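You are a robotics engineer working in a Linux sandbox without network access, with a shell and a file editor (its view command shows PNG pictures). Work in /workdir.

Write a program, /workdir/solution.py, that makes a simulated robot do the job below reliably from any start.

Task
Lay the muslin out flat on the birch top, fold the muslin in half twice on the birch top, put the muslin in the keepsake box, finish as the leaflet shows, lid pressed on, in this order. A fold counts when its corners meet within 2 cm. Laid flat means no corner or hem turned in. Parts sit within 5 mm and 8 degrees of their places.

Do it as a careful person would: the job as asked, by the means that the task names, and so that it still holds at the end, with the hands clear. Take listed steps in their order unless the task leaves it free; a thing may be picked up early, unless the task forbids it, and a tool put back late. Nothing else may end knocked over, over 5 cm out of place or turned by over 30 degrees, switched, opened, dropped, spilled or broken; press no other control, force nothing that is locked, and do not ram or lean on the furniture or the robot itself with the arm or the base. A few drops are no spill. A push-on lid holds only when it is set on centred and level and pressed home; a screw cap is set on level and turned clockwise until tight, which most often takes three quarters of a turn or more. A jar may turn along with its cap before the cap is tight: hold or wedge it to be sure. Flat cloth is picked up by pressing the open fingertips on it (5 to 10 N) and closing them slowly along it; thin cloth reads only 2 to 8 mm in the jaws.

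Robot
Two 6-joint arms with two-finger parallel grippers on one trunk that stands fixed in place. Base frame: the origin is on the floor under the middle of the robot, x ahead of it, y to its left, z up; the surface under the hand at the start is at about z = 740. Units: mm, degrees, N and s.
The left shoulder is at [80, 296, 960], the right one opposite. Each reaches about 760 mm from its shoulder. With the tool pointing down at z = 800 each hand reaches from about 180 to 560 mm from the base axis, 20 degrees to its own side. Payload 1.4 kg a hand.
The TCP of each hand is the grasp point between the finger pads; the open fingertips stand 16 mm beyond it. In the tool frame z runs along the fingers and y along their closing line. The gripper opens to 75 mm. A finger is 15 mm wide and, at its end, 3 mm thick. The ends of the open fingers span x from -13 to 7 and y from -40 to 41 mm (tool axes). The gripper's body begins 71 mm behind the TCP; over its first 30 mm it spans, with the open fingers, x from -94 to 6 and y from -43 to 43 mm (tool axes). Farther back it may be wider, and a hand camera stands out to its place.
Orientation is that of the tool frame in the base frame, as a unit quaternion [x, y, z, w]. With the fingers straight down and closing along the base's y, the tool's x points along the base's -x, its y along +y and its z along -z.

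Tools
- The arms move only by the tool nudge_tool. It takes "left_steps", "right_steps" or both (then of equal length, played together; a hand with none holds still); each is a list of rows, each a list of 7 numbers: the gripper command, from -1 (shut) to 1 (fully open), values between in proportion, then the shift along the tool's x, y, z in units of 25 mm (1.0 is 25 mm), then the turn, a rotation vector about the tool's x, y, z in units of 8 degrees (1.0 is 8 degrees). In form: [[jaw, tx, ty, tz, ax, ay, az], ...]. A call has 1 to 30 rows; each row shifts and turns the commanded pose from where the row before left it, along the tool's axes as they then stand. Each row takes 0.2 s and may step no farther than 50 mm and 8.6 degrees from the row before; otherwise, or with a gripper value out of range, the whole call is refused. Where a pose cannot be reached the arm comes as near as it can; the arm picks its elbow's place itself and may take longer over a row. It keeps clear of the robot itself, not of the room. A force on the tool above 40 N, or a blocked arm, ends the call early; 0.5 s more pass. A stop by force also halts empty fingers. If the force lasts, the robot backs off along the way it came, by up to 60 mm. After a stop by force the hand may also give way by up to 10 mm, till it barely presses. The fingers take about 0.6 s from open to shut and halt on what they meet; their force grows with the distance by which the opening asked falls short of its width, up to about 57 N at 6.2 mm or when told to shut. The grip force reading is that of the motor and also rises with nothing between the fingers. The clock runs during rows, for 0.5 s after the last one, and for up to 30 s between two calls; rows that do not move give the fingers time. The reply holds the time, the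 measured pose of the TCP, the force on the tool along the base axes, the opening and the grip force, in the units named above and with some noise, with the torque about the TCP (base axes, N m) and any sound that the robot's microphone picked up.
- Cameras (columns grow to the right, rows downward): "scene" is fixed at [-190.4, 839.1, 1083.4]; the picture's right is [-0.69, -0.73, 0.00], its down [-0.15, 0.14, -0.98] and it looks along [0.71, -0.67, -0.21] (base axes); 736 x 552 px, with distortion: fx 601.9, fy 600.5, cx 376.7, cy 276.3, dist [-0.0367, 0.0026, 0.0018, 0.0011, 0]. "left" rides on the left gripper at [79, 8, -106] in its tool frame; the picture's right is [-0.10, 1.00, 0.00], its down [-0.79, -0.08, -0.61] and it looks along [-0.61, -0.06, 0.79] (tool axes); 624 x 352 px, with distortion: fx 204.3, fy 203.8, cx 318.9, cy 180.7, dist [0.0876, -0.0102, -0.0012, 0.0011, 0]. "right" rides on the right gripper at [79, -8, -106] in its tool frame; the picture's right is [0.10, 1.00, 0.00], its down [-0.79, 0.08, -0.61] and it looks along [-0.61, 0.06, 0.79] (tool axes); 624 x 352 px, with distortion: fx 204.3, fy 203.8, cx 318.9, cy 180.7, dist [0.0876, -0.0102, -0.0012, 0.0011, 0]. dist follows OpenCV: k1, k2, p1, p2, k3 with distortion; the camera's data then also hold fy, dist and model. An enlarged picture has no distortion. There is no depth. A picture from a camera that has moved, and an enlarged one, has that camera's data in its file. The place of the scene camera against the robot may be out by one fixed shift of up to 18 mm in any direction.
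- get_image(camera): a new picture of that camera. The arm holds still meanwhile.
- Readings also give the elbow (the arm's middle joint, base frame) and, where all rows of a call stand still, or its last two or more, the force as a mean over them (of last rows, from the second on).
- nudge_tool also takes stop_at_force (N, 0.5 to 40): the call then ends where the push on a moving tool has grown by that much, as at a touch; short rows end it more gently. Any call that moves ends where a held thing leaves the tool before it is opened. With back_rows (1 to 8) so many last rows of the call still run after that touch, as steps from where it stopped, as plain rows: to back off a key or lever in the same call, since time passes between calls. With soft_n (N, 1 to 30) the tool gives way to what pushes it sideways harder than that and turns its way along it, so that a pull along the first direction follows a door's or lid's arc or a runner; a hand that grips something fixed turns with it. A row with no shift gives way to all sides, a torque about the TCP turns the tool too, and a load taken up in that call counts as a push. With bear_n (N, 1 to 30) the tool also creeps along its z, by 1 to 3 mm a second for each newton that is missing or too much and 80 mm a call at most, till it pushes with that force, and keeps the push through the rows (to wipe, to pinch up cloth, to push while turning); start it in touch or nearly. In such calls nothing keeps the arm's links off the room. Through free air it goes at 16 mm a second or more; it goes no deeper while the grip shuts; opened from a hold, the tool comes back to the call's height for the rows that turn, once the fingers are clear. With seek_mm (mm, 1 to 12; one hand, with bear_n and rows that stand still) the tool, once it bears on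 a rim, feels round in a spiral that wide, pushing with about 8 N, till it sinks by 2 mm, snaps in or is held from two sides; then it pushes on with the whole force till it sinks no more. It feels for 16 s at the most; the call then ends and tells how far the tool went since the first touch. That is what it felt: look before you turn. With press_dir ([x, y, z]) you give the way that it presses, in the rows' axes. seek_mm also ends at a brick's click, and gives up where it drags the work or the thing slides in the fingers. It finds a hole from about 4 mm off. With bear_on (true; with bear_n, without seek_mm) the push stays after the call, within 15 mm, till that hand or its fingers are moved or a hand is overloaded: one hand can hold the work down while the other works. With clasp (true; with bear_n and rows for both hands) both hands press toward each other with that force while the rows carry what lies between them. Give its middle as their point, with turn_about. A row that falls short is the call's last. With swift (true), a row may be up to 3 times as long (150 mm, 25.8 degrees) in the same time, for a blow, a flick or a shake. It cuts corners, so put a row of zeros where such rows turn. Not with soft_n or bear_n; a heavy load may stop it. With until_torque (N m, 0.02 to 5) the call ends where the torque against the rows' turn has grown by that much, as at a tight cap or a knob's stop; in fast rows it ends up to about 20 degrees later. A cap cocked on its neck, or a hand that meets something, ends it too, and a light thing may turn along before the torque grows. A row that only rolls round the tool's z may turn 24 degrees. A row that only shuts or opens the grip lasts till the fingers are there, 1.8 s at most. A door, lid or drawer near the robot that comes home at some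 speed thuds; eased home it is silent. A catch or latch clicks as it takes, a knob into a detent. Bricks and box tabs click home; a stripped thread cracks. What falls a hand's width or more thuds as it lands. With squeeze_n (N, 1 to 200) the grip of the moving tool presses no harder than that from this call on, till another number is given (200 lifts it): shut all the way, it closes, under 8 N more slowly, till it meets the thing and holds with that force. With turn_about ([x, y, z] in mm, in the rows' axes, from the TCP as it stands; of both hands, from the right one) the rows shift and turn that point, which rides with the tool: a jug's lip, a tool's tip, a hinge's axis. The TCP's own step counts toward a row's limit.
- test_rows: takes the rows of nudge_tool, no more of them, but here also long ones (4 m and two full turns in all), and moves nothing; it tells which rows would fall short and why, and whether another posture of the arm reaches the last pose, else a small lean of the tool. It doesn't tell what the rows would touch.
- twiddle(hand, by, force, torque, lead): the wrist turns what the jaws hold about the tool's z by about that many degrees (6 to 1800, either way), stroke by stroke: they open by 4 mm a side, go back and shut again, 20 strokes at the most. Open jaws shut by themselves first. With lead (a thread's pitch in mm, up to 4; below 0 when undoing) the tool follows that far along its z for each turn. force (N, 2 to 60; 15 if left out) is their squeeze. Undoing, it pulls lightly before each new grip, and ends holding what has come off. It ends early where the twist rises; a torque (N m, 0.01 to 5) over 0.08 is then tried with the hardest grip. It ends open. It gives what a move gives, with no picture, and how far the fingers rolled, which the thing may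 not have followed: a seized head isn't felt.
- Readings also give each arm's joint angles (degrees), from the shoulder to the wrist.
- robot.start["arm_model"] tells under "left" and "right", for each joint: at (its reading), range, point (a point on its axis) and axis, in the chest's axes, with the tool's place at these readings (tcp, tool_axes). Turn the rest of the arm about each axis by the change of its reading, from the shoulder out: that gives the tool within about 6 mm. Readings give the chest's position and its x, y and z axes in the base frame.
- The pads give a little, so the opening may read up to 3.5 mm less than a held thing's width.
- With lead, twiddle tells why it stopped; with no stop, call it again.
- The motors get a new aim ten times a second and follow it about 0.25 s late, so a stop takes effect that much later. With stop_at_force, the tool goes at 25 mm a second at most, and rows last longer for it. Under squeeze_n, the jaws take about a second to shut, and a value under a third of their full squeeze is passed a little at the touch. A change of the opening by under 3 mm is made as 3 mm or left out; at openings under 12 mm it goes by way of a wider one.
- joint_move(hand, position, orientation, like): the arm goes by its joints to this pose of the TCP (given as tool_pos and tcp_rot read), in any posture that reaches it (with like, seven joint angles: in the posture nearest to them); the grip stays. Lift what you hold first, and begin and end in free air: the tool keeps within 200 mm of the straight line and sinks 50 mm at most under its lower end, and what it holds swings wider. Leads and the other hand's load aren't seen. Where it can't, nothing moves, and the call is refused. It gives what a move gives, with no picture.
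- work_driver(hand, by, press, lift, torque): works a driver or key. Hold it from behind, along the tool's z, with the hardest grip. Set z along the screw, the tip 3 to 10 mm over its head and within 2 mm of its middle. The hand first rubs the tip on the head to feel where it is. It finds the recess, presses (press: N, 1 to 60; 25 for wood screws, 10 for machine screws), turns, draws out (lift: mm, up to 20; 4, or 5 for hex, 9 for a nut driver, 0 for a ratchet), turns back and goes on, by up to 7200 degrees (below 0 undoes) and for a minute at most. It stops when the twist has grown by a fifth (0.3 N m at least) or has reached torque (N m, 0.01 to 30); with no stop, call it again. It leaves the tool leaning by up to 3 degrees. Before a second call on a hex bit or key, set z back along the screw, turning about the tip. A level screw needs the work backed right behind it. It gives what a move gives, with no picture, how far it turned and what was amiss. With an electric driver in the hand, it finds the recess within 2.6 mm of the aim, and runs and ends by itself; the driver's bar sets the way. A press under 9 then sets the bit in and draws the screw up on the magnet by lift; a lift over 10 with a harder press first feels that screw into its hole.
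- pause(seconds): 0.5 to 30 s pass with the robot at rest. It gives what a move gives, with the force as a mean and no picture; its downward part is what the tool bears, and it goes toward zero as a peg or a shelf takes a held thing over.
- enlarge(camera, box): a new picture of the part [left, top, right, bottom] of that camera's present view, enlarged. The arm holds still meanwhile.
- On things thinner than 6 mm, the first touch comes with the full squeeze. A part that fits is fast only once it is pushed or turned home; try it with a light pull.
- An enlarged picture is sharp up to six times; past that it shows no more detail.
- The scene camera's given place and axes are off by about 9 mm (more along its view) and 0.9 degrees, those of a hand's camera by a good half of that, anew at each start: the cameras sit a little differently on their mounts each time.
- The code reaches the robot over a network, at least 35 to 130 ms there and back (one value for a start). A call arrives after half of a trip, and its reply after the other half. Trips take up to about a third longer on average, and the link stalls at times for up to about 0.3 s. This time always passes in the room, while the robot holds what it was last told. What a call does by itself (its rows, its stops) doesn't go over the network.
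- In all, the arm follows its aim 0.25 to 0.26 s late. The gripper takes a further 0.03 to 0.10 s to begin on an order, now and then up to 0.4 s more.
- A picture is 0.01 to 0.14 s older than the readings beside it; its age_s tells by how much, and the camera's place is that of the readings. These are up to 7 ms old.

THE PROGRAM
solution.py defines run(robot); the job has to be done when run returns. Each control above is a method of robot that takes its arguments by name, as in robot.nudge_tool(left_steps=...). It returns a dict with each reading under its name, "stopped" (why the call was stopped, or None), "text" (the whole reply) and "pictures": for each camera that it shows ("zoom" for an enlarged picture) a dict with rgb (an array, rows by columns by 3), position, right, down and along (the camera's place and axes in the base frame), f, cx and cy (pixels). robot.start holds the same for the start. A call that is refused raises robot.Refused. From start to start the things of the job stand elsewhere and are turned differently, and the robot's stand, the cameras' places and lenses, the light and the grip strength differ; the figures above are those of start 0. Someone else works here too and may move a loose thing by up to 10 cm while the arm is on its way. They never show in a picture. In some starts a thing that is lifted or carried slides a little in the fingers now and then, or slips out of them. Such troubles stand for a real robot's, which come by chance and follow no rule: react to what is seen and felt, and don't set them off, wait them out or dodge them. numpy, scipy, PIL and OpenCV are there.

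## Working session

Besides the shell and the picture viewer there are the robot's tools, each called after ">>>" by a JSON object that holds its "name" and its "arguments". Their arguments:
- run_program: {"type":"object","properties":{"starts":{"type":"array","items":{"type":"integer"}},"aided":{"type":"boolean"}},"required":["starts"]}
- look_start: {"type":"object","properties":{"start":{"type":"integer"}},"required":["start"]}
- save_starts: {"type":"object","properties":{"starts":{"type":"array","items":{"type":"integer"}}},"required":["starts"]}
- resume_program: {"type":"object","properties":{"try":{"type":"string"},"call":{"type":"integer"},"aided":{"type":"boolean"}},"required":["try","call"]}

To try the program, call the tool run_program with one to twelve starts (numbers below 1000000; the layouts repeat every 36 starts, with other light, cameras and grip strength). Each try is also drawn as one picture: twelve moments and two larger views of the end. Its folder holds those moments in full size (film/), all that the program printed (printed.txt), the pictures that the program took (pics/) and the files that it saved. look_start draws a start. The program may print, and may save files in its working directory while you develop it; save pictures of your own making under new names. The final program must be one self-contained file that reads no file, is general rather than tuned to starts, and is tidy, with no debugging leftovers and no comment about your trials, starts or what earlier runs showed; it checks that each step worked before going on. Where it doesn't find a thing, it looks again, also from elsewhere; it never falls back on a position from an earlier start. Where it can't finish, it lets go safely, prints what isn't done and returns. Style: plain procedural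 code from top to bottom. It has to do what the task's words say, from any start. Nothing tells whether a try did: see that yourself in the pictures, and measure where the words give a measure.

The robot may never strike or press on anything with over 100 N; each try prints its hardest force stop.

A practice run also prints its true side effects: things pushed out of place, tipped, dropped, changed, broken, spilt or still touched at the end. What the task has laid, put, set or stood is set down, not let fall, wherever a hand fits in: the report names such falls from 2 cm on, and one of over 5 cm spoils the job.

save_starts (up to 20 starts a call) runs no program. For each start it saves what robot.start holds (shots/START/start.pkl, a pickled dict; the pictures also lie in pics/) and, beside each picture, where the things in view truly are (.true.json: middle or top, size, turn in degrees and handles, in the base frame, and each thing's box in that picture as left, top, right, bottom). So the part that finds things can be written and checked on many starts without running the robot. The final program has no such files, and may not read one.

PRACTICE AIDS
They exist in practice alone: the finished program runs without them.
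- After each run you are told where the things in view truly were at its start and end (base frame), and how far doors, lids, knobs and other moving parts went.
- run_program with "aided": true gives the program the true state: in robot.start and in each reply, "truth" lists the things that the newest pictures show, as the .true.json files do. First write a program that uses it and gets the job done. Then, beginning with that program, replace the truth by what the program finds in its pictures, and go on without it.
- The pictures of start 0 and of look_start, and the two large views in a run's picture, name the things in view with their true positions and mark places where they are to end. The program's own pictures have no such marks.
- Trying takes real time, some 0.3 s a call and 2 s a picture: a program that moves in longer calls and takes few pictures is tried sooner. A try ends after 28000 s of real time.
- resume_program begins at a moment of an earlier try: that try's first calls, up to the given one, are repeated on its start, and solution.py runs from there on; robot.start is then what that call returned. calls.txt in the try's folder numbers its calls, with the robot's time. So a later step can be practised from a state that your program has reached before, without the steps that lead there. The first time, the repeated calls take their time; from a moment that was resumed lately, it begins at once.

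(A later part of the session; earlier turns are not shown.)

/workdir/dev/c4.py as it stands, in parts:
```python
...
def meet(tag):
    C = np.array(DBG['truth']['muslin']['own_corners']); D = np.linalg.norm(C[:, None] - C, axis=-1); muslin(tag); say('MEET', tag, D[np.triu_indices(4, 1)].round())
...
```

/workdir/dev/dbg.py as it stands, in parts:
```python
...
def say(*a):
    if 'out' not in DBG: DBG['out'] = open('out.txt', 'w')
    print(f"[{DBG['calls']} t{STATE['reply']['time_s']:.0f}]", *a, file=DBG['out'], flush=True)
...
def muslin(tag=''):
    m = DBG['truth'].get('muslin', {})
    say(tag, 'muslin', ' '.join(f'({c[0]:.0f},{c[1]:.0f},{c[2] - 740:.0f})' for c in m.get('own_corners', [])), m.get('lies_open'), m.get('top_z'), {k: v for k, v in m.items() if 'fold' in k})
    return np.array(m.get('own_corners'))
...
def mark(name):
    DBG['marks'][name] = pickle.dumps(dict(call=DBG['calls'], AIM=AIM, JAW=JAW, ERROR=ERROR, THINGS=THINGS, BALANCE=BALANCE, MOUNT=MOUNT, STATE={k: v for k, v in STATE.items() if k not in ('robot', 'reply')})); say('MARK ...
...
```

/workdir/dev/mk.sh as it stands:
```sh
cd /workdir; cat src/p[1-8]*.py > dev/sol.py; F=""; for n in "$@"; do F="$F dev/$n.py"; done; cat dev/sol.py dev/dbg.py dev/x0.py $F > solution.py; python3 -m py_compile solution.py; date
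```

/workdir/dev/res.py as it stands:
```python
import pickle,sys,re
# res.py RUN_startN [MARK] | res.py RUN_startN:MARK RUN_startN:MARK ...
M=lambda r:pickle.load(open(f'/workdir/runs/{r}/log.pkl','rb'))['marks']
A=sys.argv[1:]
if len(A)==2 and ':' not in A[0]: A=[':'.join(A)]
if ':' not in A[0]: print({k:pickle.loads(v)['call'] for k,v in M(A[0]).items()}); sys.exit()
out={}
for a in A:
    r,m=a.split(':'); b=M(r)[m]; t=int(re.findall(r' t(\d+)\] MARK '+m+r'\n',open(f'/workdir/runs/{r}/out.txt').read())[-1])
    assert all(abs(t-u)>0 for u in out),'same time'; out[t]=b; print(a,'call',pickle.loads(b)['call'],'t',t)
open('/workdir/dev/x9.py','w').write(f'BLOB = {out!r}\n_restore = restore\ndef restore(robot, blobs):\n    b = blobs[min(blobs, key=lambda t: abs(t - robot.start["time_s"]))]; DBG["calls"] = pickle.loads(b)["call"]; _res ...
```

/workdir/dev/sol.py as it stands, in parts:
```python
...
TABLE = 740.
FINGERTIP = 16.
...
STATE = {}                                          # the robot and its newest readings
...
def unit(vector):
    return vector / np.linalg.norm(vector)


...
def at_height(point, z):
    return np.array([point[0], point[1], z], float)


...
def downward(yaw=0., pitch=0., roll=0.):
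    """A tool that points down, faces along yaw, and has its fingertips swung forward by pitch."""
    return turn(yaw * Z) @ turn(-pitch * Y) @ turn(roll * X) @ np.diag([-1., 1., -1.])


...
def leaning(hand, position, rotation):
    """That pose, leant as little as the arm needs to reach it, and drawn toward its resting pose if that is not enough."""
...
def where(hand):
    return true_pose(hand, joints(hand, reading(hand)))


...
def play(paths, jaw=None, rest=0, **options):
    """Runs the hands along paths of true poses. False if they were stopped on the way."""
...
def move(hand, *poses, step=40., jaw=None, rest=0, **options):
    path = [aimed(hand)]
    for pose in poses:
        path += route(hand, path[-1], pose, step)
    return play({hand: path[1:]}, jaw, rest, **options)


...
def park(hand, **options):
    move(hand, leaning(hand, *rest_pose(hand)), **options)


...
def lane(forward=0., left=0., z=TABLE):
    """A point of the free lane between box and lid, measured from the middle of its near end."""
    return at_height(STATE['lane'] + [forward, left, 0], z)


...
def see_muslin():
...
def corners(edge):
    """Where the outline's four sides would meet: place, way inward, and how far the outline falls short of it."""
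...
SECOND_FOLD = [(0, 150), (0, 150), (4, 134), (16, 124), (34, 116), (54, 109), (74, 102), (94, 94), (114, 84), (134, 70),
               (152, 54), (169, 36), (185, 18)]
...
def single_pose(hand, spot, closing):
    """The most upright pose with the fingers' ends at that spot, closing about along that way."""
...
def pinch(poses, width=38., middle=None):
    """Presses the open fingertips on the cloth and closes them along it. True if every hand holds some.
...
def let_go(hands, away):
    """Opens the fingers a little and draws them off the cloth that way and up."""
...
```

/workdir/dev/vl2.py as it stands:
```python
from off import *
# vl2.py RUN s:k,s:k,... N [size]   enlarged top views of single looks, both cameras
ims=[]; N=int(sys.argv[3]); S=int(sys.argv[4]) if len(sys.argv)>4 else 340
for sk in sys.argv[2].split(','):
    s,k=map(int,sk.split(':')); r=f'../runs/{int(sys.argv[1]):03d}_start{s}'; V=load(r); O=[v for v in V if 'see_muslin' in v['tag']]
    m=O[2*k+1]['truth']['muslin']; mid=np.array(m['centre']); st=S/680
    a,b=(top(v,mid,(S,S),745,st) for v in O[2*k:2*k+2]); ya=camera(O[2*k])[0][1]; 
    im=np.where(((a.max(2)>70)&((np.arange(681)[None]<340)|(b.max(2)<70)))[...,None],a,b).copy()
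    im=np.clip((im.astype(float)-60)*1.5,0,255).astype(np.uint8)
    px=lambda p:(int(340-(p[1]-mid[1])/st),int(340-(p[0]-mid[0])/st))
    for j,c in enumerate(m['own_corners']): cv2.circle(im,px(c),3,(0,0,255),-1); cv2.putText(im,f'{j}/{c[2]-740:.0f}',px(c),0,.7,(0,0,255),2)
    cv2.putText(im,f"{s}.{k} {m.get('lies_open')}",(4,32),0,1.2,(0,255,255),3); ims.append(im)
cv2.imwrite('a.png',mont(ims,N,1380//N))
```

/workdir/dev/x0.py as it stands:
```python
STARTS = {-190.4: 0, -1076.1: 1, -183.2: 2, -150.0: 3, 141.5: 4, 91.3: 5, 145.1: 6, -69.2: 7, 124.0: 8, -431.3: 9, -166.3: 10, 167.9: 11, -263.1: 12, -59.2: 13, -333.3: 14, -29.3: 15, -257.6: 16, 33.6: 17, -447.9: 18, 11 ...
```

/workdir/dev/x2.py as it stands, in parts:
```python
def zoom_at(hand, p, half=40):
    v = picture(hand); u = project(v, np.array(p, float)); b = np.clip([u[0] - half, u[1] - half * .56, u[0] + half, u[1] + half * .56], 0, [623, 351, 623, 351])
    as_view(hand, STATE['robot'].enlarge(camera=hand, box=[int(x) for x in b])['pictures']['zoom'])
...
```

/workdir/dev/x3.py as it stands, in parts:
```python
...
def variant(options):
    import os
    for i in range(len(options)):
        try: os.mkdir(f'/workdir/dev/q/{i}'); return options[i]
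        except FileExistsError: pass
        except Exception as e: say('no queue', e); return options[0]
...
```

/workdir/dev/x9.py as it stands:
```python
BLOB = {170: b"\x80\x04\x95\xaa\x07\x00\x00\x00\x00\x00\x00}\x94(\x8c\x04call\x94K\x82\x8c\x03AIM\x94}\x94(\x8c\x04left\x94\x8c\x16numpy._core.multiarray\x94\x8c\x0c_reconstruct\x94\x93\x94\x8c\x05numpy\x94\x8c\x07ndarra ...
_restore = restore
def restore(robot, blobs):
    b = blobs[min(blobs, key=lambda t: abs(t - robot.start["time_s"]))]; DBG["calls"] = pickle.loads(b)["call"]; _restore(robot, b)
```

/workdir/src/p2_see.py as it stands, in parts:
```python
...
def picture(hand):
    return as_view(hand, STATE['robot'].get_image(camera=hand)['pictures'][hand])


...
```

>>> {"name": "run_program", "arguments": {"starts": [0,8,22,26,31,29,14,5,15,33], "aided": true}}

```text
start 0: the program ran to its end; ended at 249 s after 179 calls; force stops 0; side effects: none; picture: runs/043_start0/film.png
truly, at the start (base frame, mm): muslin middle [444.0, 51.0, 758.0], its own corners [[354.0, 88.0, 747.0], [394.0, 5.0, 741.0], [508.0, -1.0, 742.0], [453.0, 124.0, 741.0]], 21% lying open; birch top top [536.0, -5.0, 740.0], turned -90.0 degrees; keepsake box inside top [375.0, 315.0, 744.0], turned -90.0 degrees; little tray middle [563.0, -230.0, 756.0], turned -98.0 degrees; tooth tin middle [582.0, -390.0, 757.0], turned 61.0 degrees; toy brick middle [463.0, -378.0, 758.0], turned -91.0 degrees; keepsake lid middle [376.0, -148.0, 769.0], turned -102.0 degrees; room light switch middle [300.0, -483.0, 1150.0], slid to -0.0 (shut 0.0, open 4.0); keepsake box middle [375.0, 315.0, 775.0], turned -90.0 degrees; lid board middle [434.0, -245.0, 743.0], turned -98.0 degrees
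truly, at the end (base frame, mm): muslin middle [357.0, 421.0, 757.0], its own corners [[426.0, 412.0, 745.0], [412.0, 367.0, 750.0], [416.0, 357.0, 750.0], [387.0, 340.0, 745.0]], 22% lying open; birch top top [536.0, -5.0, 740.0], turned -90.0 degrees; keepsake box inside top [374.0, 376.0, 744.0], turned -90.0 degrees; little tray middle [563.0, -230.0, 756.0], turned -98.0 degrees; tooth tin middle [582.0, -390.0, 757.0], turned 61.0 degrees; toy brick middle [463.0, -378.0, 758.0], turned -91.0 degrees; keepsake lid middle [313.0, -239.0, 769.0], turned -90.0 degrees; keepsake box middle [374.0, 376.0, 775.0], turned -90.0 degrees; room light switch middle [300.0, -483.0, 1150.0], slid to -0.0 (shut 0.0, open 4.0); lid board middle [434.0, -245.0, 743.0], turned -98.0 degrees; leaflet middle [749.0, 470.0, 873.0], turned -90.0 degrees
truly, parts that move: room light switch slides from 0 (shut) to 4 (open) mm: -0 at the start, -0 to -0 on the way, -0 at the end; pink kit box left front ear turns from 90 (shut) to 0 (open) degrees: -0 at the start, -0 to -0 on the way, -0 at the end; pink kit box left back ear turns from 90 (shut) to 0 (open) degrees: 0 at the start, 0 to 0 on the way, 0 at the end; pink kit box left lid wing turns from 90 (shut) to 0 (open) degrees: 0 at the start, 0 to 0 on the way, 0 at the end; pink kit box left side turns from 90 (shut) to 0 (open) degrees: -0 at the start, -0 to -0 on the way, -0 at the end; pink kit box front wall turns from 90 (shut) to 0 (open) degrees: -0 at the start, -0 to -0 on the way, -0 at the end; pink kit box back wall turns from 90 (shut) to 0 (open) degrees: -0 at the start, -0 to -0 on the way, -0 at the end; pink kit box inner wall turns from 90 (shut) to 0 (open) degrees: -0 at the start, -0 to -0 on the way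, -0 at the end

start 8: the program ran to its end; ended at 539 s after 408 calls; force stops 0; side effects: none; picture: runs/043_start8/film.png
truly, at the start (base frame, mm): muslin middle [442.0, 42.0, 759.0], its own corners [[354.0, 62.0, 745.0], [389.0, 0.0, 741.0], [499.0, -11.0, 741.0], [450.0, 140.0, 741.0]], 22% lying open; birch top top [536.0, -5.0, 740.0], turned -90.0 degrees; keepsake box inside top [375.0, 315.0, 744.0], turned -90.0 degrees; little tray middle [590.0, -187.0, 756.0], turned 88.0 degrees; tooth tin middle [554.0, -401.0, 758.0], turned -119.0 degrees; toy brick middle [599.0, -337.0, 758.0], turned -117.0 degrees; keepsake lid middle [413.0, -205.0, 769.0], turned 0.0 degrees; keepsake box middle [375.0, 315.0, 775.0], turned -90.0 degrees; lid board middle [461.0, -268.0, 743.0], turned -91.0 degrees
truly, at the end (base frame, mm): muslin middle [361.0, 414.0, 760.0], its own corners [[308.0, 427.0, 745.0], [324.0, 354.0, 752.0], [365.0, 339.0, 776.0], [304.0, 443.0, 744.0]], 19% lying open; birch top top [536.0, -5.0, 740.0], turned -90.0 degrees; keepsake box inside top [373.0, 377.0, 744.0], turned -91.0 degrees; little tray middle [590.0, -187.0, 756.0], turned 88.0 degrees; tooth tin middle [554.0, -401.0, 758.0], turned -119.0 degrees; toy brick middle [599.0, -337.0, 758.0], turned -117.0 degrees; keepsake lid middle [310.0, -241.0, 769.0], turned 0.0 degrees; keepsake box middle [373.0, 377.0, 775.0], turned -91.0 degrees; room light switch middle [300.0, -483.0, 1150.0], slid to -0.0 (shut 0.0, open 4.0); lid board middle [461.0, -268.0, 743.0], turned -91.0 degrees; leaflet middle [749.0, 470.0, 873.0], turned -90.0 degrees
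truly, parts that move: room light switch slides from 0 (shut) to 4 (open) mm: -0 at the start, -0 to -0 on the way, -0 at the end

start 22: the program ran to its end; ended at 413 s after 300 calls; force stops 0; side effects: none; picture: runs/043_start22/film.png
truly, at the start (base frame, mm): muslin middle [480.0, 44.0, 760.0], its own corners [[392.0, 55.0, 746.0], [423.0, 11.0, 741.0], [543.0, -6.0, 742.0], [512.0, 146.0, 741.0]], 23% lying open; birch top top [536.0, -5.0, 740.0], turned -90.0 degrees; keepsake box inside top [375.0, 315.0, 744.0], turned -90.0 degrees; little tray middle [582.0, -243.0, 756.0], turned -89.0 degrees; tooth tin middle [545.0, -422.0, 756.0], turned -76.0 degrees; toy brick middle [389.0, -373.0, 758.0], turned -166.0 degrees; keepsake lid middle [369.0, -190.0, 768.0], turned -80.0 degrees; lid board middle [456.0, -277.0, 743.0], turned -89.0 degrees; keepsake box middle [375.0, 315.0, 775.0], turned -90.0 degrees
truly, at the end (base frame, mm): muslin middle [353.0, 419.0, 760.0], its own corners [[411.0, 395.0, 745.0], [401.0, 355.0, 747.0], [402.0, 373.0, 745.0], [374.0, 378.0, 746.0]], 21% lying open; birch top top [536.0, -5.0, 740.0], turned -90.0 degrees; keepsake box inside top [372.0, 374.0, 744.0], turned -90.0 degrees; little tray middle [582.0, -243.0, 756.0], turned -89.0 degrees; tooth tin middle [545.0, -422.0, 756.0], turned -76.0 degrees; toy brick middle [389.0, -373.0, 758.0], turned -166.0 degrees; keepsake lid middle [311.0, -224.0, 768.0], turned -89.0 degrees; keepsake box middle [372.0, 374.0, 775.0], turned -90.0 degrees; room light switch middle [300.0, -483.0, 1150.0], slid to -0.0 (shut 0.0, open 4.0); lid board middle [456.0, -277.0, 743.0], turned -89.0 degrees; leaflet middle [749.0,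 470.0, 873.0], turned -90.0 degrees
truly, parts that move: room light switch slides from 0 (shut) to 4 (open) mm: -0 at the start, -0 to -0 on the way, -0 at the end

start 26: the program ran to its end; ended at 538 s after 417 calls; force stops 0; side effects: none; picture: runs/043_start26/film.png
truly, at the start (base frame, mm): muslin middle [486.0, 31.0, 763.0], its own corners [[399.0, 41.0, 744.0], [445.0, -4.0, 741.0], [539.0, -44.0, 748.0], [494.0, 129.0, 743.0]], 21% lying open; birch top top [536.0, -5.0, 740.0], turned -90.0 degrees; keepsake box inside top [375.0, 315.0, 744.0], turned -90.0 degrees; little tray middle [599.0, -212.0, 755.0], turned 87.0 degrees; tooth tin middle [599.0, -374.0, 757.0], turned -76.0 degrees; toy brick middle [502.0, -390.0, 758.0], turned -15.0 degrees; keepsake lid middle [388.0, -153.0, 769.0], turned 66.0 degrees; keepsake box middle [375.0, 315.0, 775.0], turned -90.0 degrees; lid board middle [433.0, -262.0, 743.0], turned -90.0 degrees; pink baby t-shirt middle [741.0, 88.0, 770.0], its own corners (two of the hem, then the upper outer ends) [[681.0, 52.0, 742.0], [722.0, 73.0, 741.0], [817.0, 38.0, 744.0], [698.0, 179.0, 741.0]], the middle of its top edge [816.0, 132.0, 749.0], 24% lying open
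truly, at the end (base frame, mm): muslin middle [378.0, 90.0, 746.0], its own corners [[321.0, 221.0, 749.0], [346.0, -19.0, 742.0], [443.0, -35.0, 742.0], [445.0, 217.0, 741.0]], 60% lying open; birch top top [536.0, -5.0, 740.0], turned -90.0 degrees; keepsake box inside top [362.0, 380.0, 744.0], turned -93.0 degrees; little tray middle [599.0, -212.0, 755.0], turned 87.0 degrees; tooth tin middle [599.0, -374.0, 757.0], turned -76.0 degrees; toy brick middle [502.0, -390.0, 758.0], turned -15.0 degrees; keepsake lid middle [312.0, -243.0, 769.0], turned 90.0 degrees; keepsake box middle [362.0, 380.0, 775.0], turned -93.0 degrees; lid board middle [433.0, -262.0, 743.0], turned -90.0 degrees
EXC RuntimeError: the muslin does not lie flat

start 31: the program ran to its end; ended at 410 s after 308 calls; force stops 0; side effects: none; picture: runs/043_start31/film.png
truly, at the start (base frame, mm): muslin middle [441.0, 32.0, 762.0], its own corners [[361.0, 60.0, 741.0], [390.0, -15.0, 741.0], [501.0, -31.0, 741.0], [474.0, 121.0, 741.0]], 23% lying open; birch top top [536.0, -5.0, 740.0], turned -90.0 degrees; keepsake box inside top [375.0, 315.0, 744.0], turned -90.0 degrees; little tray middle [562.0, -208.0, 756.0], turned -82.0 degrees; tooth tin middle [590.0, -371.0, 758.0], turned -149.0 degrees; toy brick middle [471.0, -403.0, 752.0], turned 97.0 degrees; keepsake lid middle [390.0, -238.0, 769.0], turned -82.0 degrees; keepsake box middle [375.0, 315.0, 775.0], turned -90.0 degrees; lid board middle [441.0, -256.0, 743.0], turned -82.0 degrees
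truly, at the end (base frame, mm): muslin middle [362.0, 405.0, 748.0], its own corners [[429.0, 360.0, 745.0], [430.0, 349.0, 755.0], [432.0, 351.0, 755.0], [415.0, 332.0, 758.0]], 26% lying open; birch top top [536.0, -5.0, 740.0], turned -90.0 degrees; keepsake box inside top [375.0, 378.0, 744.0], turned -92.0 degrees; little tray middle [562.0, -208.0, 756.0], turned -82.0 degrees; tooth tin middle [590.0, -371.0, 758.0], turned -149.0 degrees; toy brick middle [471.0, -403.0, 752.0], turned 97.0 degrees; keepsake lid middle [313.0, -242.0, 769.0], turned -90.0 degrees; keepsake box middle [375.0, 378.0, 775.0], turned -92.0 degrees; room light switch middle [300.0, -483.0, 1150.0], slid to -0.0 (shut 0.0, open 4.0); lid board middle [441.0, -256.0, 743.0], turned -82.0 degrees; leaflet middle [749.0, 470.0, 873.0], turned -90.0 degrees
truly, parts that move: room light switch slides from 0 (shut) to 4 (open) mm: -0 at the start, -0 to -0 on the way, -0 at the end

start 29: the program ran to its end; ended at 598 s after 444 calls; force stops 0; side effects: none; picture: runs/043_start29/film.png
truly, at the start (base frame, mm): muslin middle [473.0, 27.0, 759.0], its own corners [[389.0, 49.0, 745.0], [432.0, -26.0, 741.0], [535.0, 10.0, 741.0], [506.0, 140.0, 741.0]], 24% lying open; birch top top [536.0, -5.0, 740.0], turned -90.0 degrees; keepsake box inside top [375.0, 315.0, 744.0], turned -90.0 degrees; little tray middle [608.0, -179.0, 755.0], turned -89.0 degrees; tooth tin middle [568.0, -394.0, 758.0], turned -88.0 degrees; toy brick middle [510.0, -414.0, 758.0], turned 73.0 degrees; keepsake lid middle [430.0, -158.0, 769.0], turned 174.0 degrees; keepsake box middle [375.0, 315.0, 775.0], turned -90.0 degrees; lid board middle [443.0, -288.0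, 743.0], turned -88.0 degrees
truly, at the end (base frame, mm): muslin middle [370.0, 398.0, 751.0], its own corners [[326.0, 341.0, 755.0], [338.0, 334.0, 760.0], [338.0, 289.0, 745.0], [320.0, 341.0, 745.0]], 29% lying open; birch top top [536.0, -5.0, 740.0], turned -90.0 degrees; keepsake box inside top [373.0, 375.0, 744.0], turned -90.0 degrees; little tray middle [608.0, -179.0, 755.0], turned -89.0 degrees; tooth tin middle [568.0, -394.0, 758.0], turned -88.0 degrees; toy brick middle [510.0, -414.0, 758.0], turned 73.0 degrees; keepsake lid middle [309.0, -242.0, 768.0], turned -180.0 degrees; keepsake box middle [373.0, 375.0, 775.0], turned -90.0 degrees; room light switch middle [300.0, -483.0, 1150.0], slid to -0.0 (shut 0.0, open 4.0); lid board middle [443.0, -288.0, 743.0], turned -88.0 degrees; leaflet middle [749.0, 470.0, 873.0], turned -90.0 degrees
truly, parts that move: room light switch slides from 0 (shut) to 4 (open) mm: -0 at the start, -0 to -0 on the way, -0 at the end

start 14: the program ran to its end; ended at 363 s after 273 calls; force stops 0; side effects: none; picture: runs/043_start14/film.png
truly, at the start (base frame, mm): muslin middle [432.0, 45.0, 758.0], its own corners [[356.0, 81.0, 746.0], [382.0, 9.0, 741.0], [479.0, -39.0, 741.0], [472.0, 141.0, 741.0]], 22% lying open; birch top top [536.0, -5.0, 740.0], turned -90.0 degrees; keepsake box inside top [375.0, 315.0, 744.0], turned -90.0 degrees; little tray middle [569.0, -147.0, 756.0], turned -75.0 degrees; tooth tin middle [608.0, -354.0, 758.0], turned 148.0 degrees; toy brick middle [514.0, -395.0, 758.0], turned -2.0 degrees; keepsake lid middle [403.0, -262.0, 769.0], turned -82.0 degrees; keepsake box middle [375.0, 315.0, 775.0], turned -90.0 degrees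; lid board middle [454.0, -280.0, 743.0], turned -82.0 degrees
truly, at the end (base frame, mm): muslin middle [343.0, 454.0, 757.0], its own corners [[375.0, 379.0, 745.0], [399.0, 444.0, 755.0], [417.0, 388.0, 757.0], [386.0, 406.0, 744.0]], 23% lying open; birch top top [536.0, -5.0, 740.0], turned -90.0 degrees; keepsake box inside top [374.0, 411.0, 744.0], turned -90.0 degrees; little tray middle [569.0, -147.0, 756.0], turned -75.0 degrees; tooth tin middle [608.0, -354.0, 758.0], turned 148.0 degrees; toy brick middle [514.0, -395.0, 758.0], turned -2.0 degrees; keepsake lid middle [312.0, -245.0, 768.0], turned -90.0 degrees; keepsake box middle [374.0, 411.0, 775.0], turned -90.0 degrees; room light switch middle [300.0, -483.0, 1150.0], slid to -0.0 (shut 0.0, open 4.0); lid board middle [454.0, -280.0, 743.0], turned -82.0 degrees; leaflet middle [749.0, 470.0, 873.0], turned -90.0 degrees
truly, parts that move: room light switch slides from 0 (shut) to 4 (open) mm: -0 at the start, -0 to -0 on the way, -0 at the end

start 5: the program ran to its end; ended at 320 s after 240 calls; force stops 0; side effects: none; picture: runs/043_start5/film.png
truly, at the start (base frame, mm): muslin middle [499.0, -53.0, 762.0], its own corners [[408.0, -51.0, 745.0], [457.0, -103.0, 741.0], [556.0, -121.0, 747.0], [508.0, 37.0, 741.0]], 21% lying open; birch top top [536.0, -105.0, 740.0], turned -90.0 degrees; keepsake box inside top [375.0, 215.0, 744.0], turned -90.0 degrees; little tray middle [582.0, -334.0, 756.0], turned -92.0 degrees; tooth tin middle [530.0, -485.0, 758.0], turned 79.0 degrees; toy brick middle [609.0, -488.0, 758.0], turned 168.0 degrees; keepsake lid middle [389.0, -266.0, 769.0], turned 14.0 degrees; keepsake box middle [375.0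, 215.0, 775.0], turned -90.0 degrees; lid board middle [455.0, -361.0, 743.0], turned -92.0 degrees
truly, at the end (base frame, mm): muslin middle [344.0, 323.0, 761.0], its own corners [[271.0, 337.0, 746.0], [289.0, 255.0, 756.0], [277.0, 285.0, 746.0], [273.0, 313.0, 758.0]], 17% lying open; birch top top [536.0, -105.0, 740.0], turned -90.0 degrees; keepsake box inside top [369.0, 280.0, 744.0], turned -92.0 degrees; little tray middle [582.0, -334.0, 756.0], turned -92.0 degrees; tooth tin middle [530.0, -485.0, 758.0], turned 79.0 degrees; toy brick middle [609.0, -488.0, 758.0], turned 167.0 degrees; keepsake lid middle [314.0, -342.0, 769.0], turned 0.0 degrees; keepsake box middle [369.0, 280.0, 775.0], turned -92.0 degrees; lid board middle [455.0, -361.0, 743.0], turned -92.0 degrees; leaflet middle [749.0, 370.0, 873.0], turned -90.0 degrees

start 15: the program ran to its end; ended at 382 s after 297 calls; force stops 0; side effects: none; picture: runs/043_start15/film.png
truly, at the start (base frame, mm): muslin middle [418.0, 49.0, 760.0], its own corners [[330.0, 61.0, 746.0], [362.0, 12.0, 741.0], [499.0, -8.0, 741.0], [436.0, 132.0, 741.0]], 24% lying open; birch top top [486.0, -5.0, 740.0], turned -90.0 degrees; keepsake box inside top [325.0, 315.0, 744.0], turned -90.0 degrees; little tray middle [532.0, -231.0, 756.0], turned 86.0 degrees; tooth tin middle [491.0, -408.0, 758.0], turned -28.0 degrees; toy brick middle [400.0, -401.0, 758.0], turned -76.0 degrees; keepsake lid middle [344.0, -251.0, 769.0], turned -87.0 degrees; room light switch middle [250.0, -483.0, 1150.0], slid to -0.0 (shut 0.0, open 4.0); keepsake box middle [325.0, 315.0, 775.0], turned -90.0 degrees; lid board middle [393.0, -274.0, 743.0], turned -87.0 degrees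; pink baby t-shirt middle [691.0, 88.0, 770.0], its own corners (two of the hem, then the upper outer ends) [[631.0, 52.0, 742.0], [672.0, 73.0, 741.0], [767.0, 38.0, 744.0], [648.0, 179.0, 741.0]], the middle of its top edge [766.0, 132.0, 749.0], 24% lying open; leaflet middle [696.0, -280.0, 873.0], turned -91.0 degrees
truly, at the end (base frame, mm): muslin middle [310.0, 388.0, 750.0], its own corners [[379.0, 322.0, 745.0], [358.0, 319.0, 746.0], [381.0, 325.0, 747.0], [370.0, 350.0, 770.0]], 25% lying open; birch top top [486.0, -5.0, 740.0], turned -90.0 degrees; keepsake box inside top [326.0, 375.0, 744.0], turned -90.0 degrees; little tray middle [532.0, -231.0, 756.0], turned 86.0 degrees; tooth tin middle [491.0, -408.0, 758.0], turned -28.0 degrees; toy brick middle [400.0, -401.0, 758.0], turned -76.0 degrees; keepsake lid middle [269.0, -244.0, 768.0], turned -90.0 degrees; keepsake box middle [326.0, 375.0, 775.0], turned -90.0 degrees; room light switch middle [250.0, -483.0, 1150.0], slid to -0.0 (shut 0.0, open 4.0); lid board middle [393.0, -274.0, 743.0], turned -87.0 degrees; leaflet middle [699.0, 470.0, 873.0], turned -90.0 degrees; leaflet middle [696.0, -280.0, 873.0], turned -91.0 degrees
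truly, parts that move: room light switch slides from 0 (shut) to 4 (open) mm: -0 at the start, -0 to -0 on the way, -0 at the end; pink kit box lid turns from 90 (shut) to 0 (open) degrees: -0 at the start, -0 to -0 on the way, -0 at the end; pink kit box lid flap turns from 90 (shut) to 0 (open) degrees: 0 at the start, 0 to 0 on the way, 0 at the end

start 33: the program ran to its end; ended at 505 s after 376 calls; force stops 0; side effects: none; picture: runs/043_start33/film.png
truly, at the start (base frame, mm): muslin middle [388.0, 41.0, 758.0], its own corners [[286.0, 65.0, 744.0], [332.0, -32.0, 741.0], [446.0, -41.0, 742.0], [432.0, 124.0, 741.0]], 27% lying open; birch top top [436.0, -5.0, 740.0], turned -90.0 degrees; keepsake box inside top [275.0, 315.0, 744.0], turned -90.0 degrees; little tray middle [465.0, -157.0, 756.0], turned -91.0 degrees; tooth tin middle [466.0, -319.0, 758.0], turned -78.0 degrees; toy brick middle [326.0, -409.0, 756.0], turned -111.0 degrees; keepsake lid middle [266.0, -228.0, 769.0], turned -173.0 degrees; keepsake box middle [275.0, 315.0, 775.0], turned -90.0 degrees; lid board middle [338.0, -264.0, 743.0], turned -90.0 degrees; pink baby t-shirt middle [641.0, 88.0, 770.0], its own corners (two of the hem, then the upper outer ends) [[581.0, 52.0, 742.0], [622.0, 73.0, 741.0], [717.0, 38.0, 744.0], [598.0, 179.0, 741.0]], the middle of its top edge [716.0, 132.0, 749.0], 24% lying open; leaflet middle [641.0, -280.0, 873.0], turned -90.0 degrees; leaflet middle [649.0, 470.0, 873.0], turned -90.0 degrees
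truly, at the end (base frame, mm): muslin middle [348.0, 139.0, 743.0], its own corners [[442.0, 305.0, 748.0], [499.0, 45.0, 741.0], [262.0, -24.0, 754.0], [286.0, 236.0, 748.0]], 82% lying open; birch top top [436.0, -5.0, 740.0], turned -90.0 degrees; keepsake box inside top [272.0, 398.0, 744.0], turned -90.0 degrees; little tray middle [465.0, -157.0, 756.0], turned -91.0 degrees; tooth tin middle [466.0, -319.0, 758.0], turned -78.0 degrees; toy brick middle [326.0, -409.0, 756.0], turned -111.0 degrees; keepsake lid middle [270.0, -241.0, 769.0], turned -179.0 degrees; keepsake box middle [272.0, 398.0, 775.0], turned -90.0 degrees; lid board middle [338.0, -264.0, 743.0], turned -90.0 degrees; pink baby t-shirt middle [642.0, 87.0, 769.0], its own corners (two of the hem, then the upper outer ends) [[581.0, 51.0, 742.0], [622.0, 73.0, 741.0], [717.0, 38.0, 744.0], [598.0, 179.0, 741.0]], the middle of its top edge [716.0, 132.0, 749.0], 24% lying open; leaflet middle [649.0, 470.0, 873.0], turned -90.0 degrees
truly, parts that move: room light switch slides from 0 (shut) to 4 (open) mm: -0 at the start, -0 to -0 on the way, -0 at the end; pink kit box left back ear turns from 90 (shut) to 0 (open) degrees: 0 at the start, 0 to 0 on the way, 0 at the end; pink kit box left lid wing turns from 90 (shut) to 0 (open) degrees: 0 at the start, 0 to 0 on the way, 0 at the end; pink kit box left front ear turns from 90 (shut) to 0 (open) degrees: -0 at the start, -0 to -0 on the way, -0 at the end; pink kit box left side turns from 90 (shut) to 0 (open) degrees: -0 at the start, -0 to -0 on the way, -0 at the end; pink kit box back wall turns from 90 (shut) to 0 (open) degrees: -0 at the start, -0 to -0 on the way, -0 at the end; pink kit box front wall turns from 90 (shut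) to 0 (open) degrees: -0 at the start, -0 to -0 on the way, -0 at the end; pink kit box lid turns from 90 (shut) to 0 (open) degrees: -0 at the start, -0 to -0 on the way, -0 at the end
EXC RuntimeError: the muslin does not lie flat
```

```bash
cd /workdir/dev; python3 st3.py 43
```

```text
0 (4 1 46) 0:.21 s-1 L 1:.61 s-1 L 2:.87 s-1 L 3:.98 g[7,5,4,7] FLAT F 4:.51 g[3,3,4,5] once [269 273   9   7 270 274.] F 5:.27 g[1,11,2,10] twice [22 20 55  2 50 50.] F stowed [47 56 82 11 37 34.]
5 (0 -1 54) 0:.21 s-1 x l 1:.22 s-1 L 2:.62 s-1 !R !R L 3:.58 s-1 L 4:.95 g[7,15,3,9] Sn> 5:.9 g[5,1,8,5] L 6:.95 g[7,6,7,7] FLAT F 7:.5 g[3,5,5,5] once [269 276   6  22 263 271.] F 8:.24 g[2,15,-2,6] twice [47 51 19 23 29 38.] F stowed [85 52 27 34 60 31.]
8 (4 -1 54) 0:.22 s-1 L 1:.71 s-1 L 2:.74 s-1 L 3:.9 g[23,21,13,5] Sn< Sn> Sf< 4:.92 g[13,-5,2,5] x l 5:.93 g[19,-3,3,6] L 6:.84 s-1 L 7:.91 g[4,4,4,-1] L 8:.89 g[15,4,7,6] L 9:.92 g[5,5,2,2] L 10:.87 s-1 L 11:.89 g[5,6,3,1] L 12:.87 s-1 L 13:.94 g[7,3,12,7] Sf< 14:.94 g[6,7,-2,4] FLAT F 15:.48 g[8,11,4,4] once [274 277  18  14 264 266.] F 16:.24 g[1,11,8,11] twice [ 33  81  25  50  53 101.] F stowed [ 75 109  17  50  92 125.]
14 (0 1 46) 0:.22 s-1 x l 1:.22 s-1 x l 2:.22 s-1 L 3:.67 s-1 L 4:.97 g[14,3,4,5] Sn< 5:.93 g[0,2,2,9] L 6:.97 g[5,7,4,1] FLAT x f 7:.91 g[4,8,6,7] x f 8:.86 g[4,10,4,10] F 9:.49 g[7,5,20,3] once [ 37 277 262 256 248  52.] F 10:.26 g[5,18,10,-1] twice [53 71 36 45 19 54.] F stowed [70 45 29 59 42 38.]
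15 (4 1 62) 0:.24 s-1 x l 1:.26 s-1 L 2:.43 s-1 L 3:.41 s-1 !R L 4:.69 s-1 L 5:.75 s-1 L 6:.96 g[10,4,13,10] Sn< !R Sf> Sf> !R Sf> Sf> !? Sf< Sf> 7:.91 g[3,-0,9,15] L 8:.94 g[4,8,2,6] FLAT F 9:.5 g[1,6,6,5] once [ 14 280 265 273 258  28.] F 10:.26 g[4,11,5,9] twice [24 20 33 13 33 36.] F stowed [21  4 39 24 41 36.]
22 (0 1 62) 0:.23 s-1 L 1:.54 s1 L 2:.71 s-1 !S L 3:.97 g[2,9,14,5] Sn> Sf< 4:.93 g[-0,-3,13,4] L 5:.89 g[5,-1,-1,1] L 6:.81 s-1 L 7:.89 s-1 L 8:.86 s-1 L 9:.96 g[10,3,3,7] FLAT F 10:.51 g[4,4,3,5] once [268 274   8  10 270 275.] F 11:.26 g[-1,11,3,6] twice [23 27 18 18 17 15.] F stowed [41 24 41 18 35 28.]
26 !R (0 -1 46) 0:.21 s-1 x l 1:.24 s-1 x l 2:.25 s-1 L 3:.4 s-1 x l 4:.43 s-1 x l 5:.47 s-1 L 6:.49 s-1 L 7:.74 s-1 L 8:.8 s-1 L 9:.74 s-1 L 10:.68 s-1 L 11:.75 s-1 L 12:.76 s-1 L 13:.8 s-1 L 14:.76 s-1 L 15:.7 s-1 L flatten(); say('FLAT'); mark('flat'); muslin does not muslin does not
29 (4 -1 62) 0:.24 s1 L 1:.55 s1 L 2:.8 s-1 L 3:.84 g[2,4,4,5] L 4:.96 g[9,2,0,26] Sf> 5:.96 g[10,1,-0,25] L 6:.81 s-1 L 7:.96 g[13,1,0,27] Sn< Sf> 8:.92 g[3,-3,-1,29] L 9:.86 g[0,7,2,0] x l 10:.86 g[5,8,3,3] L 11:.96 g[15,-1,0,26] Sn< Sf> 12:.92 g[-4,-3,0,31] L 13:.95 g[3,27,2,-1] Sn> 14:.91 g[2,7,7,-3] L 15:.95 g[9,-1,-0,3] FLAT F 16:.51 g[1,22,4,2] once [ 25 282 261 266 244  24.] F 17:.26 g[13,5,11,17] twice [10 30 29 34 30  9.] F stowed [15 54 12 47 24 55.]
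31 (4 1 54) 0:.23 s-1 L 1:.9 g[-23,,6,,9,,7] Sf< 2:.94 g[-0,8,-3,4] L 3:.96 g[11,14,5,4] Sn< !R !R Sn> 4:.9 g[-4,9,0,11] L 5:.96 g[17,8,4,11] Sn< Sf> 6:.94 g[7,2,1,11] L 7:.85 s-1 L 8:.98 g[15,3,3,11] Sn< Sf> 9:.94 g[8,0,1,7] FLAT x f 10:.93 g[10,9,2,9] F 11:.51 g[6,2,4,8] once [270 268  11   5 271 269.] F 12:.26 g[2,5,-3,16] twice [19 13 42  8 25 31.] F stowed [15 14 34  3 23 26.]
33 (4 -1 46) 0:.27 s-1 L 1:.6 s1 L 2:.61 s1 L 3:.59 s-1 x l 4:.58 s1 L 5:.42 s-1 fetch_muslin -> None 6:.31 s-1 L 7:.67 s1 L 8:.68 s1 L 9:.67 s1 L 10:.75 s-1 L 11:.89 g[10,-4,8,15] Sf> 12:.89 g[9,-4,8,15] s-1 L 13:.86 s-1 L 14:.87 g[7,5,3,10] s1 L 15:.82 s1 L flatten(); say('FLAT'); mark('flat'); muslin does not muslin does not
```

```bash
cd /workdir/dev; python3 vl2.py 43 0:3,0:4,0:5,22:9,22:10,22:11,31:10,31:11,31:12 3 340
```

```text
(no output)
```

View /workdir/dev/a.png

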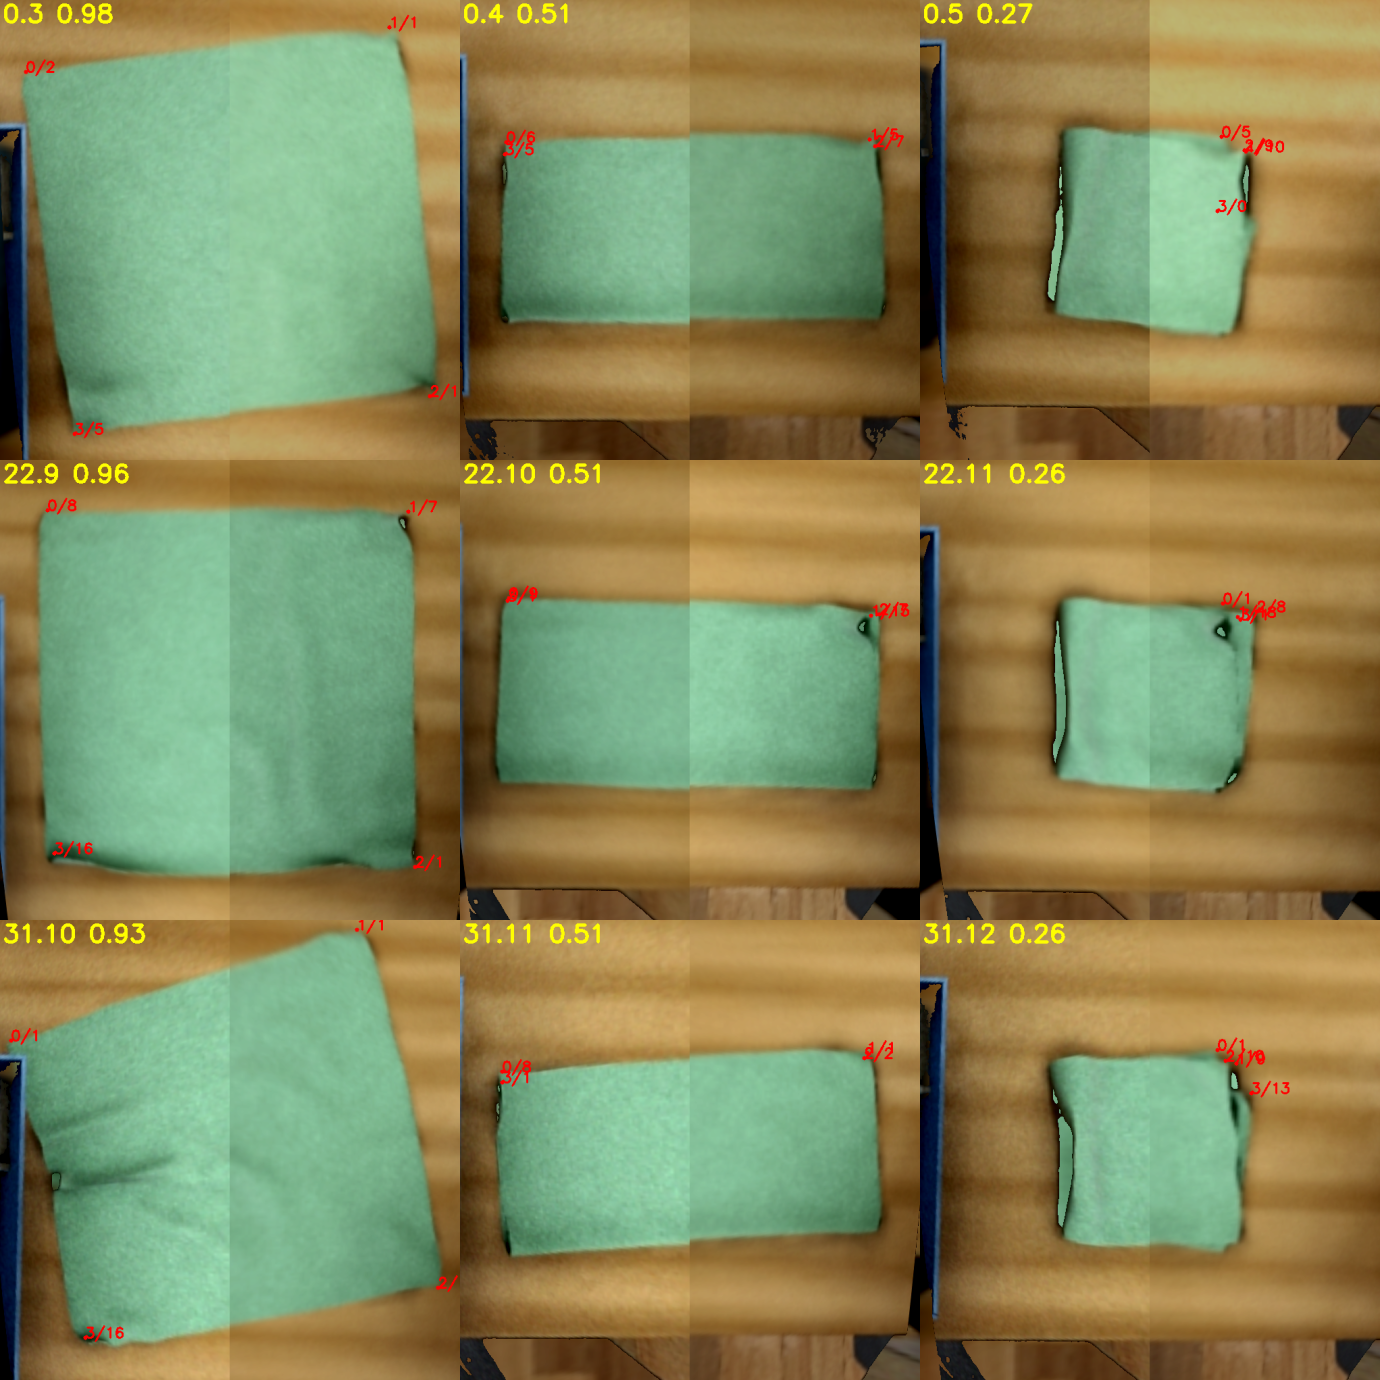

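```bash
cd /workdir
cat > dev/e27.py <<'E'
def main(robot):
    restore(robot, BLOB); inset, width = variant([(68, 73), (85, 73), (105, 73), (68, 58)]); say('variant', inset, width); STATE['folding'] = 1
    picture('left'); views, edge = see_muslin(); meet('start')
    found, trail = corners(edge), STATE['trail']
    crease, hem = ((found[end, 'left'][0] + found[end, 'right'][0]) / 2 for end in (-trail, trail))
    spot = crease + inset * unit(hem - crease)
    move('right', leaning('right', spot + [150, -170, 90], downward(125, 30)))
    grasp = single_pose('left', spot, found[-trail, 'left'][0] - found[-trail, 'right'][0])
    pinch({'left': grasp}, width); zoom_at('right', spot + 20 * Z, 75); muslin('pinched')
    start = at_height([spot[0], lane()[1] - 130], TABLE)
    go = lambda way: play({'left': [leaning('left', ends - rotation @ [0, 0, FINGERTIP], rotation) for ends, lean in way for rotation in [downward(0, 0, -lean)]]})
    go([(spot + z * Z, 0) for z in (40, 75, 110, 140, 150, 150)]); zoom_at('right', spot + 95 * Z, 125); muslin('hang'); say(where('left')[0]); park('right')
    go([(spot + part * (start - spot) + 150 * Z, 0) for part in (.1, .4, .7)] + [(start + [0, run, z], run / 6) for run, z in SECOND_FOLD])
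    picture('left'); muslin('laid'); let_go(['left'], Y)
    views, edge = see_muslin(); meet('twice'); mark('twice')
E
rm -rf dev/q; mkdir dev/q; chmod 777 dev/q; python3 dev/res.py 043_start0:once; bash dev/mk.sh x1 c4 x2 x3 x9 e27
```

```text
043_start0:once call 152 t 194
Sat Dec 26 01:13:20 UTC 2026
```

>>> {"name": "resume_program", "arguments": {"try": "043_start0", "call": 152, "aided": true}}

```text
start 0: the program ran to its end; ended at 228 s after 25 calls; force stops 0; side effects: none; picture: runs/044_start0/film.png
truly, at the start (base frame, mm): muslin middle [444.0, 51.0, 758.0], its own corners [[354.0, 88.0, 747.0], [394.0, 5.0, 741.0], [508.0, -1.0, 742.0], [453.0, 124.0, 741.0]], 21% lying open; birch top top [536.0, -5.0, 740.0], turned -90.0 degrees; keepsake box inside top [375.0, 315.0, 744.0], turned -90.0 degrees; little tray middle [563.0, -230.0, 756.0], turned -98.0 degrees; tooth tin middle [582.0, -390.0, 757.0], turned 61.0 degrees; toy brick middle [463.0, -378.0, 758.0], turned -91.0 degrees; keepsake lid middle [376.0, -148.0, 769.0], turned -102.0 degrees; room light switch middle [300.0, -483.0, 1150.0], slid to -0.0 (shut 0.0, open 4.0); keepsake box middle [375.0, 315.0, 775.0], turned -90.0 degrees; lid board middle [434.0, -245.0, 743.0], turned -98.0 degrees
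truly, at the end (base frame, mm): muslin middle [374.0, 109.0, 748.0], its own corners [[463.0, 86.0, 741.0], [440.0, 46.0, 747.0], [437.0, 43.0, 748.0], [418.0, 40.0, 741.0]], 27% lying open; birch top top [536.0, -5.0, 740.0], turned -90.0 degrees; keepsake box inside top [374.0, 376.0, 744.0], turned -90.0 degrees; little tray middle [563.0, -230.0, 756.0], turned -98.0 degrees; tooth tin middle [582.0, -390.0, 757.0], turned 61.0 degrees; toy brick middle [463.0, -378.0, 758.0], turned -91.0 degrees; keepsake lid middle [313.0, -239.0, 769.0], turned -90.0 degrees; keepsake box middle [374.0, 376.0, 775.0], turned -90.0 degrees; lid board middle [434.0, -245.0, 743.0], turned -98.0 degrees
truly, parts that move: room light switch slides from 0 (shut) to 4 (open) mm: -0 at the start, -0 to -0 on the way, -0 at the end; pink kit box left front ear turns from 90 (shut) to 0 (open) degrees: -0 at the start, -0 to -0 on the way, -0 at the end; pink kit box left back ear turns from 90 (shut) to 0 (open) degrees: 0 at the start, 0 to 0 on the way, 0 at the end; pink kit box left lid wing turns from 90 (shut) to 0 (open) degrees: 0 at the start, 0 to 0 on the way, 0 at the end; pink kit box left side turns from 90 (shut) to 0 (open) degrees: -0 at the start, -0 to -0 on the way, -0 at the end; pink kit box front wall turns from 90 (shut) to 0 (open) degrees: -0 at the start, -0 to -0 on the way, -0 at the end; pink kit box back wall turns from 90 (shut) to 0 (open) degrees: -0 at the start, -0 to -0 on the way, -0 at the end; pink kit box inner wall turns from 90 (shut) to 0 (open) degrees: -0 at the start, -0 to -0 on the way, -0 at the end
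```

>>> {"name": "resume_program", "arguments": {"try": "043_start0", "call": 152, "aided": true}}

```text
start 0: the program ran to its end; ended at 225 s after 25 calls; force stops 0; side effects: none; picture: runs/045_start0/film.png
truly, at the start (base frame, mm): muslin middle [444.0, 51.0, 758.0], its own corners [[354.0, 88.0, 747.0], [394.0, 5.0, 741.0], [508.0, -1.0, 742.0], [453.0, 124.0, 741.0]], 21% lying open; birch top top [536.0, -5.0, 740.0], turned -90.0 degrees; keepsake box inside top [375.0, 315.0, 744.0], turned -90.0 degrees; little tray middle [563.0, -230.0, 756.0], turned -98.0 degrees; tooth tin middle [582.0, -390.0, 757.0], turned 61.0 degrees; toy brick middle [463.0, -378.0, 758.0], turned -91.0 degrees; keepsake lid middle [376.0, -148.0, 769.0], turned -102.0 degrees; room light switch middle [300.0, -483.0, 1150.0], slid to -0.0 (shut 0.0, open 4.0); keepsake box middle [375.0, 315.0, 775.0], turned -90.0 degrees; lid board middle [434.0, -245.0, 743.0], turned -98.0 degrees
truly, at the end (base frame, mm): muslin middle [382.0, 64.0, 751.0], its own corners [[450.0, 39.0, 741.0], [445.0, 53.0, 741.0], [409.0, 13.0, 740.0], [404.0, 50.0, 740.0]], 25% lying open; birch top top [536.0, -5.0, 740.0], turned -90.0 degrees; keepsake box inside top [374.0, 376.0, 744.0], turned -90.0 degrees; little tray middle [563.0, -230.0, 756.0], turned -98.0 degrees; tooth tin middle [582.0, -390.0, 757.0], turned 61.0 degrees; toy brick middle [463.0, -378.0, 758.0], turned -91.0 degrees; keepsake lid middle [313.0, -239.0, 769.0], turned -90.0 degrees; keepsake box middle [374.0, 376.0, 775.0], turned -90.0 degrees; lid board middle [434.0, -245.0, 743.0], turned -98.0 degrees
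truly, parts that move: room light switch slides from 0 (shut) to 4 (open) mm: -0 at the start, -0 to -0 on the way, -0 at the end; pink kit box left front ear turns from 90 (shut) to 0 (open) degrees: -0 at the start, -0 to -0 on the way, -0 at the end; pink kit box inner wall turns from 90 (shut) to 0 (open) degrees: -0 at the start, -0 to -0 on the way, -0 at the end; pink kit box front wall turns from 90 (shut) to 0 (open) degrees: -0 at the start, -0 to -0 on the way, -0 at the end; pink kit box left side turns from 90 (shut) to 0 (open) degrees: -0 at the start, -0 to -0 on the way, -0 at the end; pink kit box left back ear turns from 90 (shut) to 0 (open) degrees: 0 at the start, 0 to 0 on the way, 0 at the end; pink kit box left lid wing turns from 90 (shut) to 0 (open) degrees: 0 at the start, 0 to 0 on the way, 0 at the end; pink kit box back wall turns from 90 (shut) to 0 (open) degrees: -0 at the start, -0 to -0 on the way, -0 at the end
```

>>> {"name": "resume_program", "arguments": {"try": "043_start0", "call": 152, "aided": true}}

```text
start 0: the program ran to its end; ended at 229 s after 25 calls; force stops 0; side effects: none; picture: runs/046_start0/film.png
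truly, at the start (base frame, mm): muslin middle [444.0, 51.0, 758.0], its own corners [[354.0, 88.0, 747.0], [394.0, 5.0, 741.0], [508.0, -1.0, 742.0], [453.0, 124.0, 741.0]], 21% lying open; birch top top [536.0, -5.0, 740.0], turned -90.0 degrees; keepsake box inside top [375.0, 315.0, 744.0], turned -90.0 degrees; little tray middle [563.0, -230.0, 756.0], turned -98.0 degrees; tooth tin middle [582.0, -390.0, 757.0], turned 61.0 degrees; toy brick middle [463.0, -378.0, 758.0], turned -91.0 degrees; keepsake lid middle [376.0, -148.0, 769.0], turned -102.0 degrees; room light switch middle [300.0, -483.0, 1150.0], slid to -0.0 (shut 0.0, open 4.0); keepsake box middle [375.0, 315.0, 775.0], turned -90.0 degrees; lid board middle [434.0, -245.0, 743.0], turned -98.0 degrees
truly, at the end (base frame, mm): muslin middle [381.0, 95.0, 746.0], its own corners [[492.0, 98.0, 741.0], [445.0, 51.0, 744.0], [439.0, 33.0, 756.0], [449.0, 44.0, 742.0]], 30% lying open; birch top top [536.0, -5.0, 740.0], turned -90.0 degrees; keepsake box inside top [374.0, 376.0, 744.0], turned -90.0 degrees; little tray middle [563.0, -230.0, 756.0], turned -98.0 degrees; tooth tin middle [582.0, -390.0, 757.0], turned 61.0 degrees; toy brick middle [463.0, -378.0, 758.0], turned -91.0 degrees; keepsake lid middle [313.0, -239.0, 769.0], turned -90.0 degrees; keepsake box middle [374.0, 376.0, 775.0], turned -90.0 degrees; lid board middle [434.0, -245.0, 743.0], turned -98.0 degrees
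truly, parts that move: room light switch slides from 0 (shut) to 4 (open) mm: -0 at the start, -0 to -0 on the way, -0 at the end; pink kit box left front ear turns from 90 (shut) to 0 (open) degrees: -0 at the start, -0 to -0 on the way, -0 at the end; pink kit box inner wall turns from 90 (shut) to 0 (open) degrees: -0 at the start, -0 to -0 on the way, -0 at the end; pink kit box front wall turns from 90 (shut) to 0 (open) degrees: -0 at the start, -0 to -0 on the way, -0 at the end; pink kit box left side turns from 90 (shut) to 0 (open) degrees: -0 at the start, -0 to -0 on the way, -0 at the end; pink kit box left back ear turns from 90 (shut) to 0 (open) degrees: 0 at the start, 0 to 0 on the way, 0 at the end; pink kit box left lid wing turns from 90 (shut) to 0 (open) degrees: 0 at the start, 0 to 0 on the way, 0 at the end; pink kit box back wall turns from 90 (shut) to 0 (open) degrees: -0 at the start, -0 to -0 on the way, -0 at the end
```

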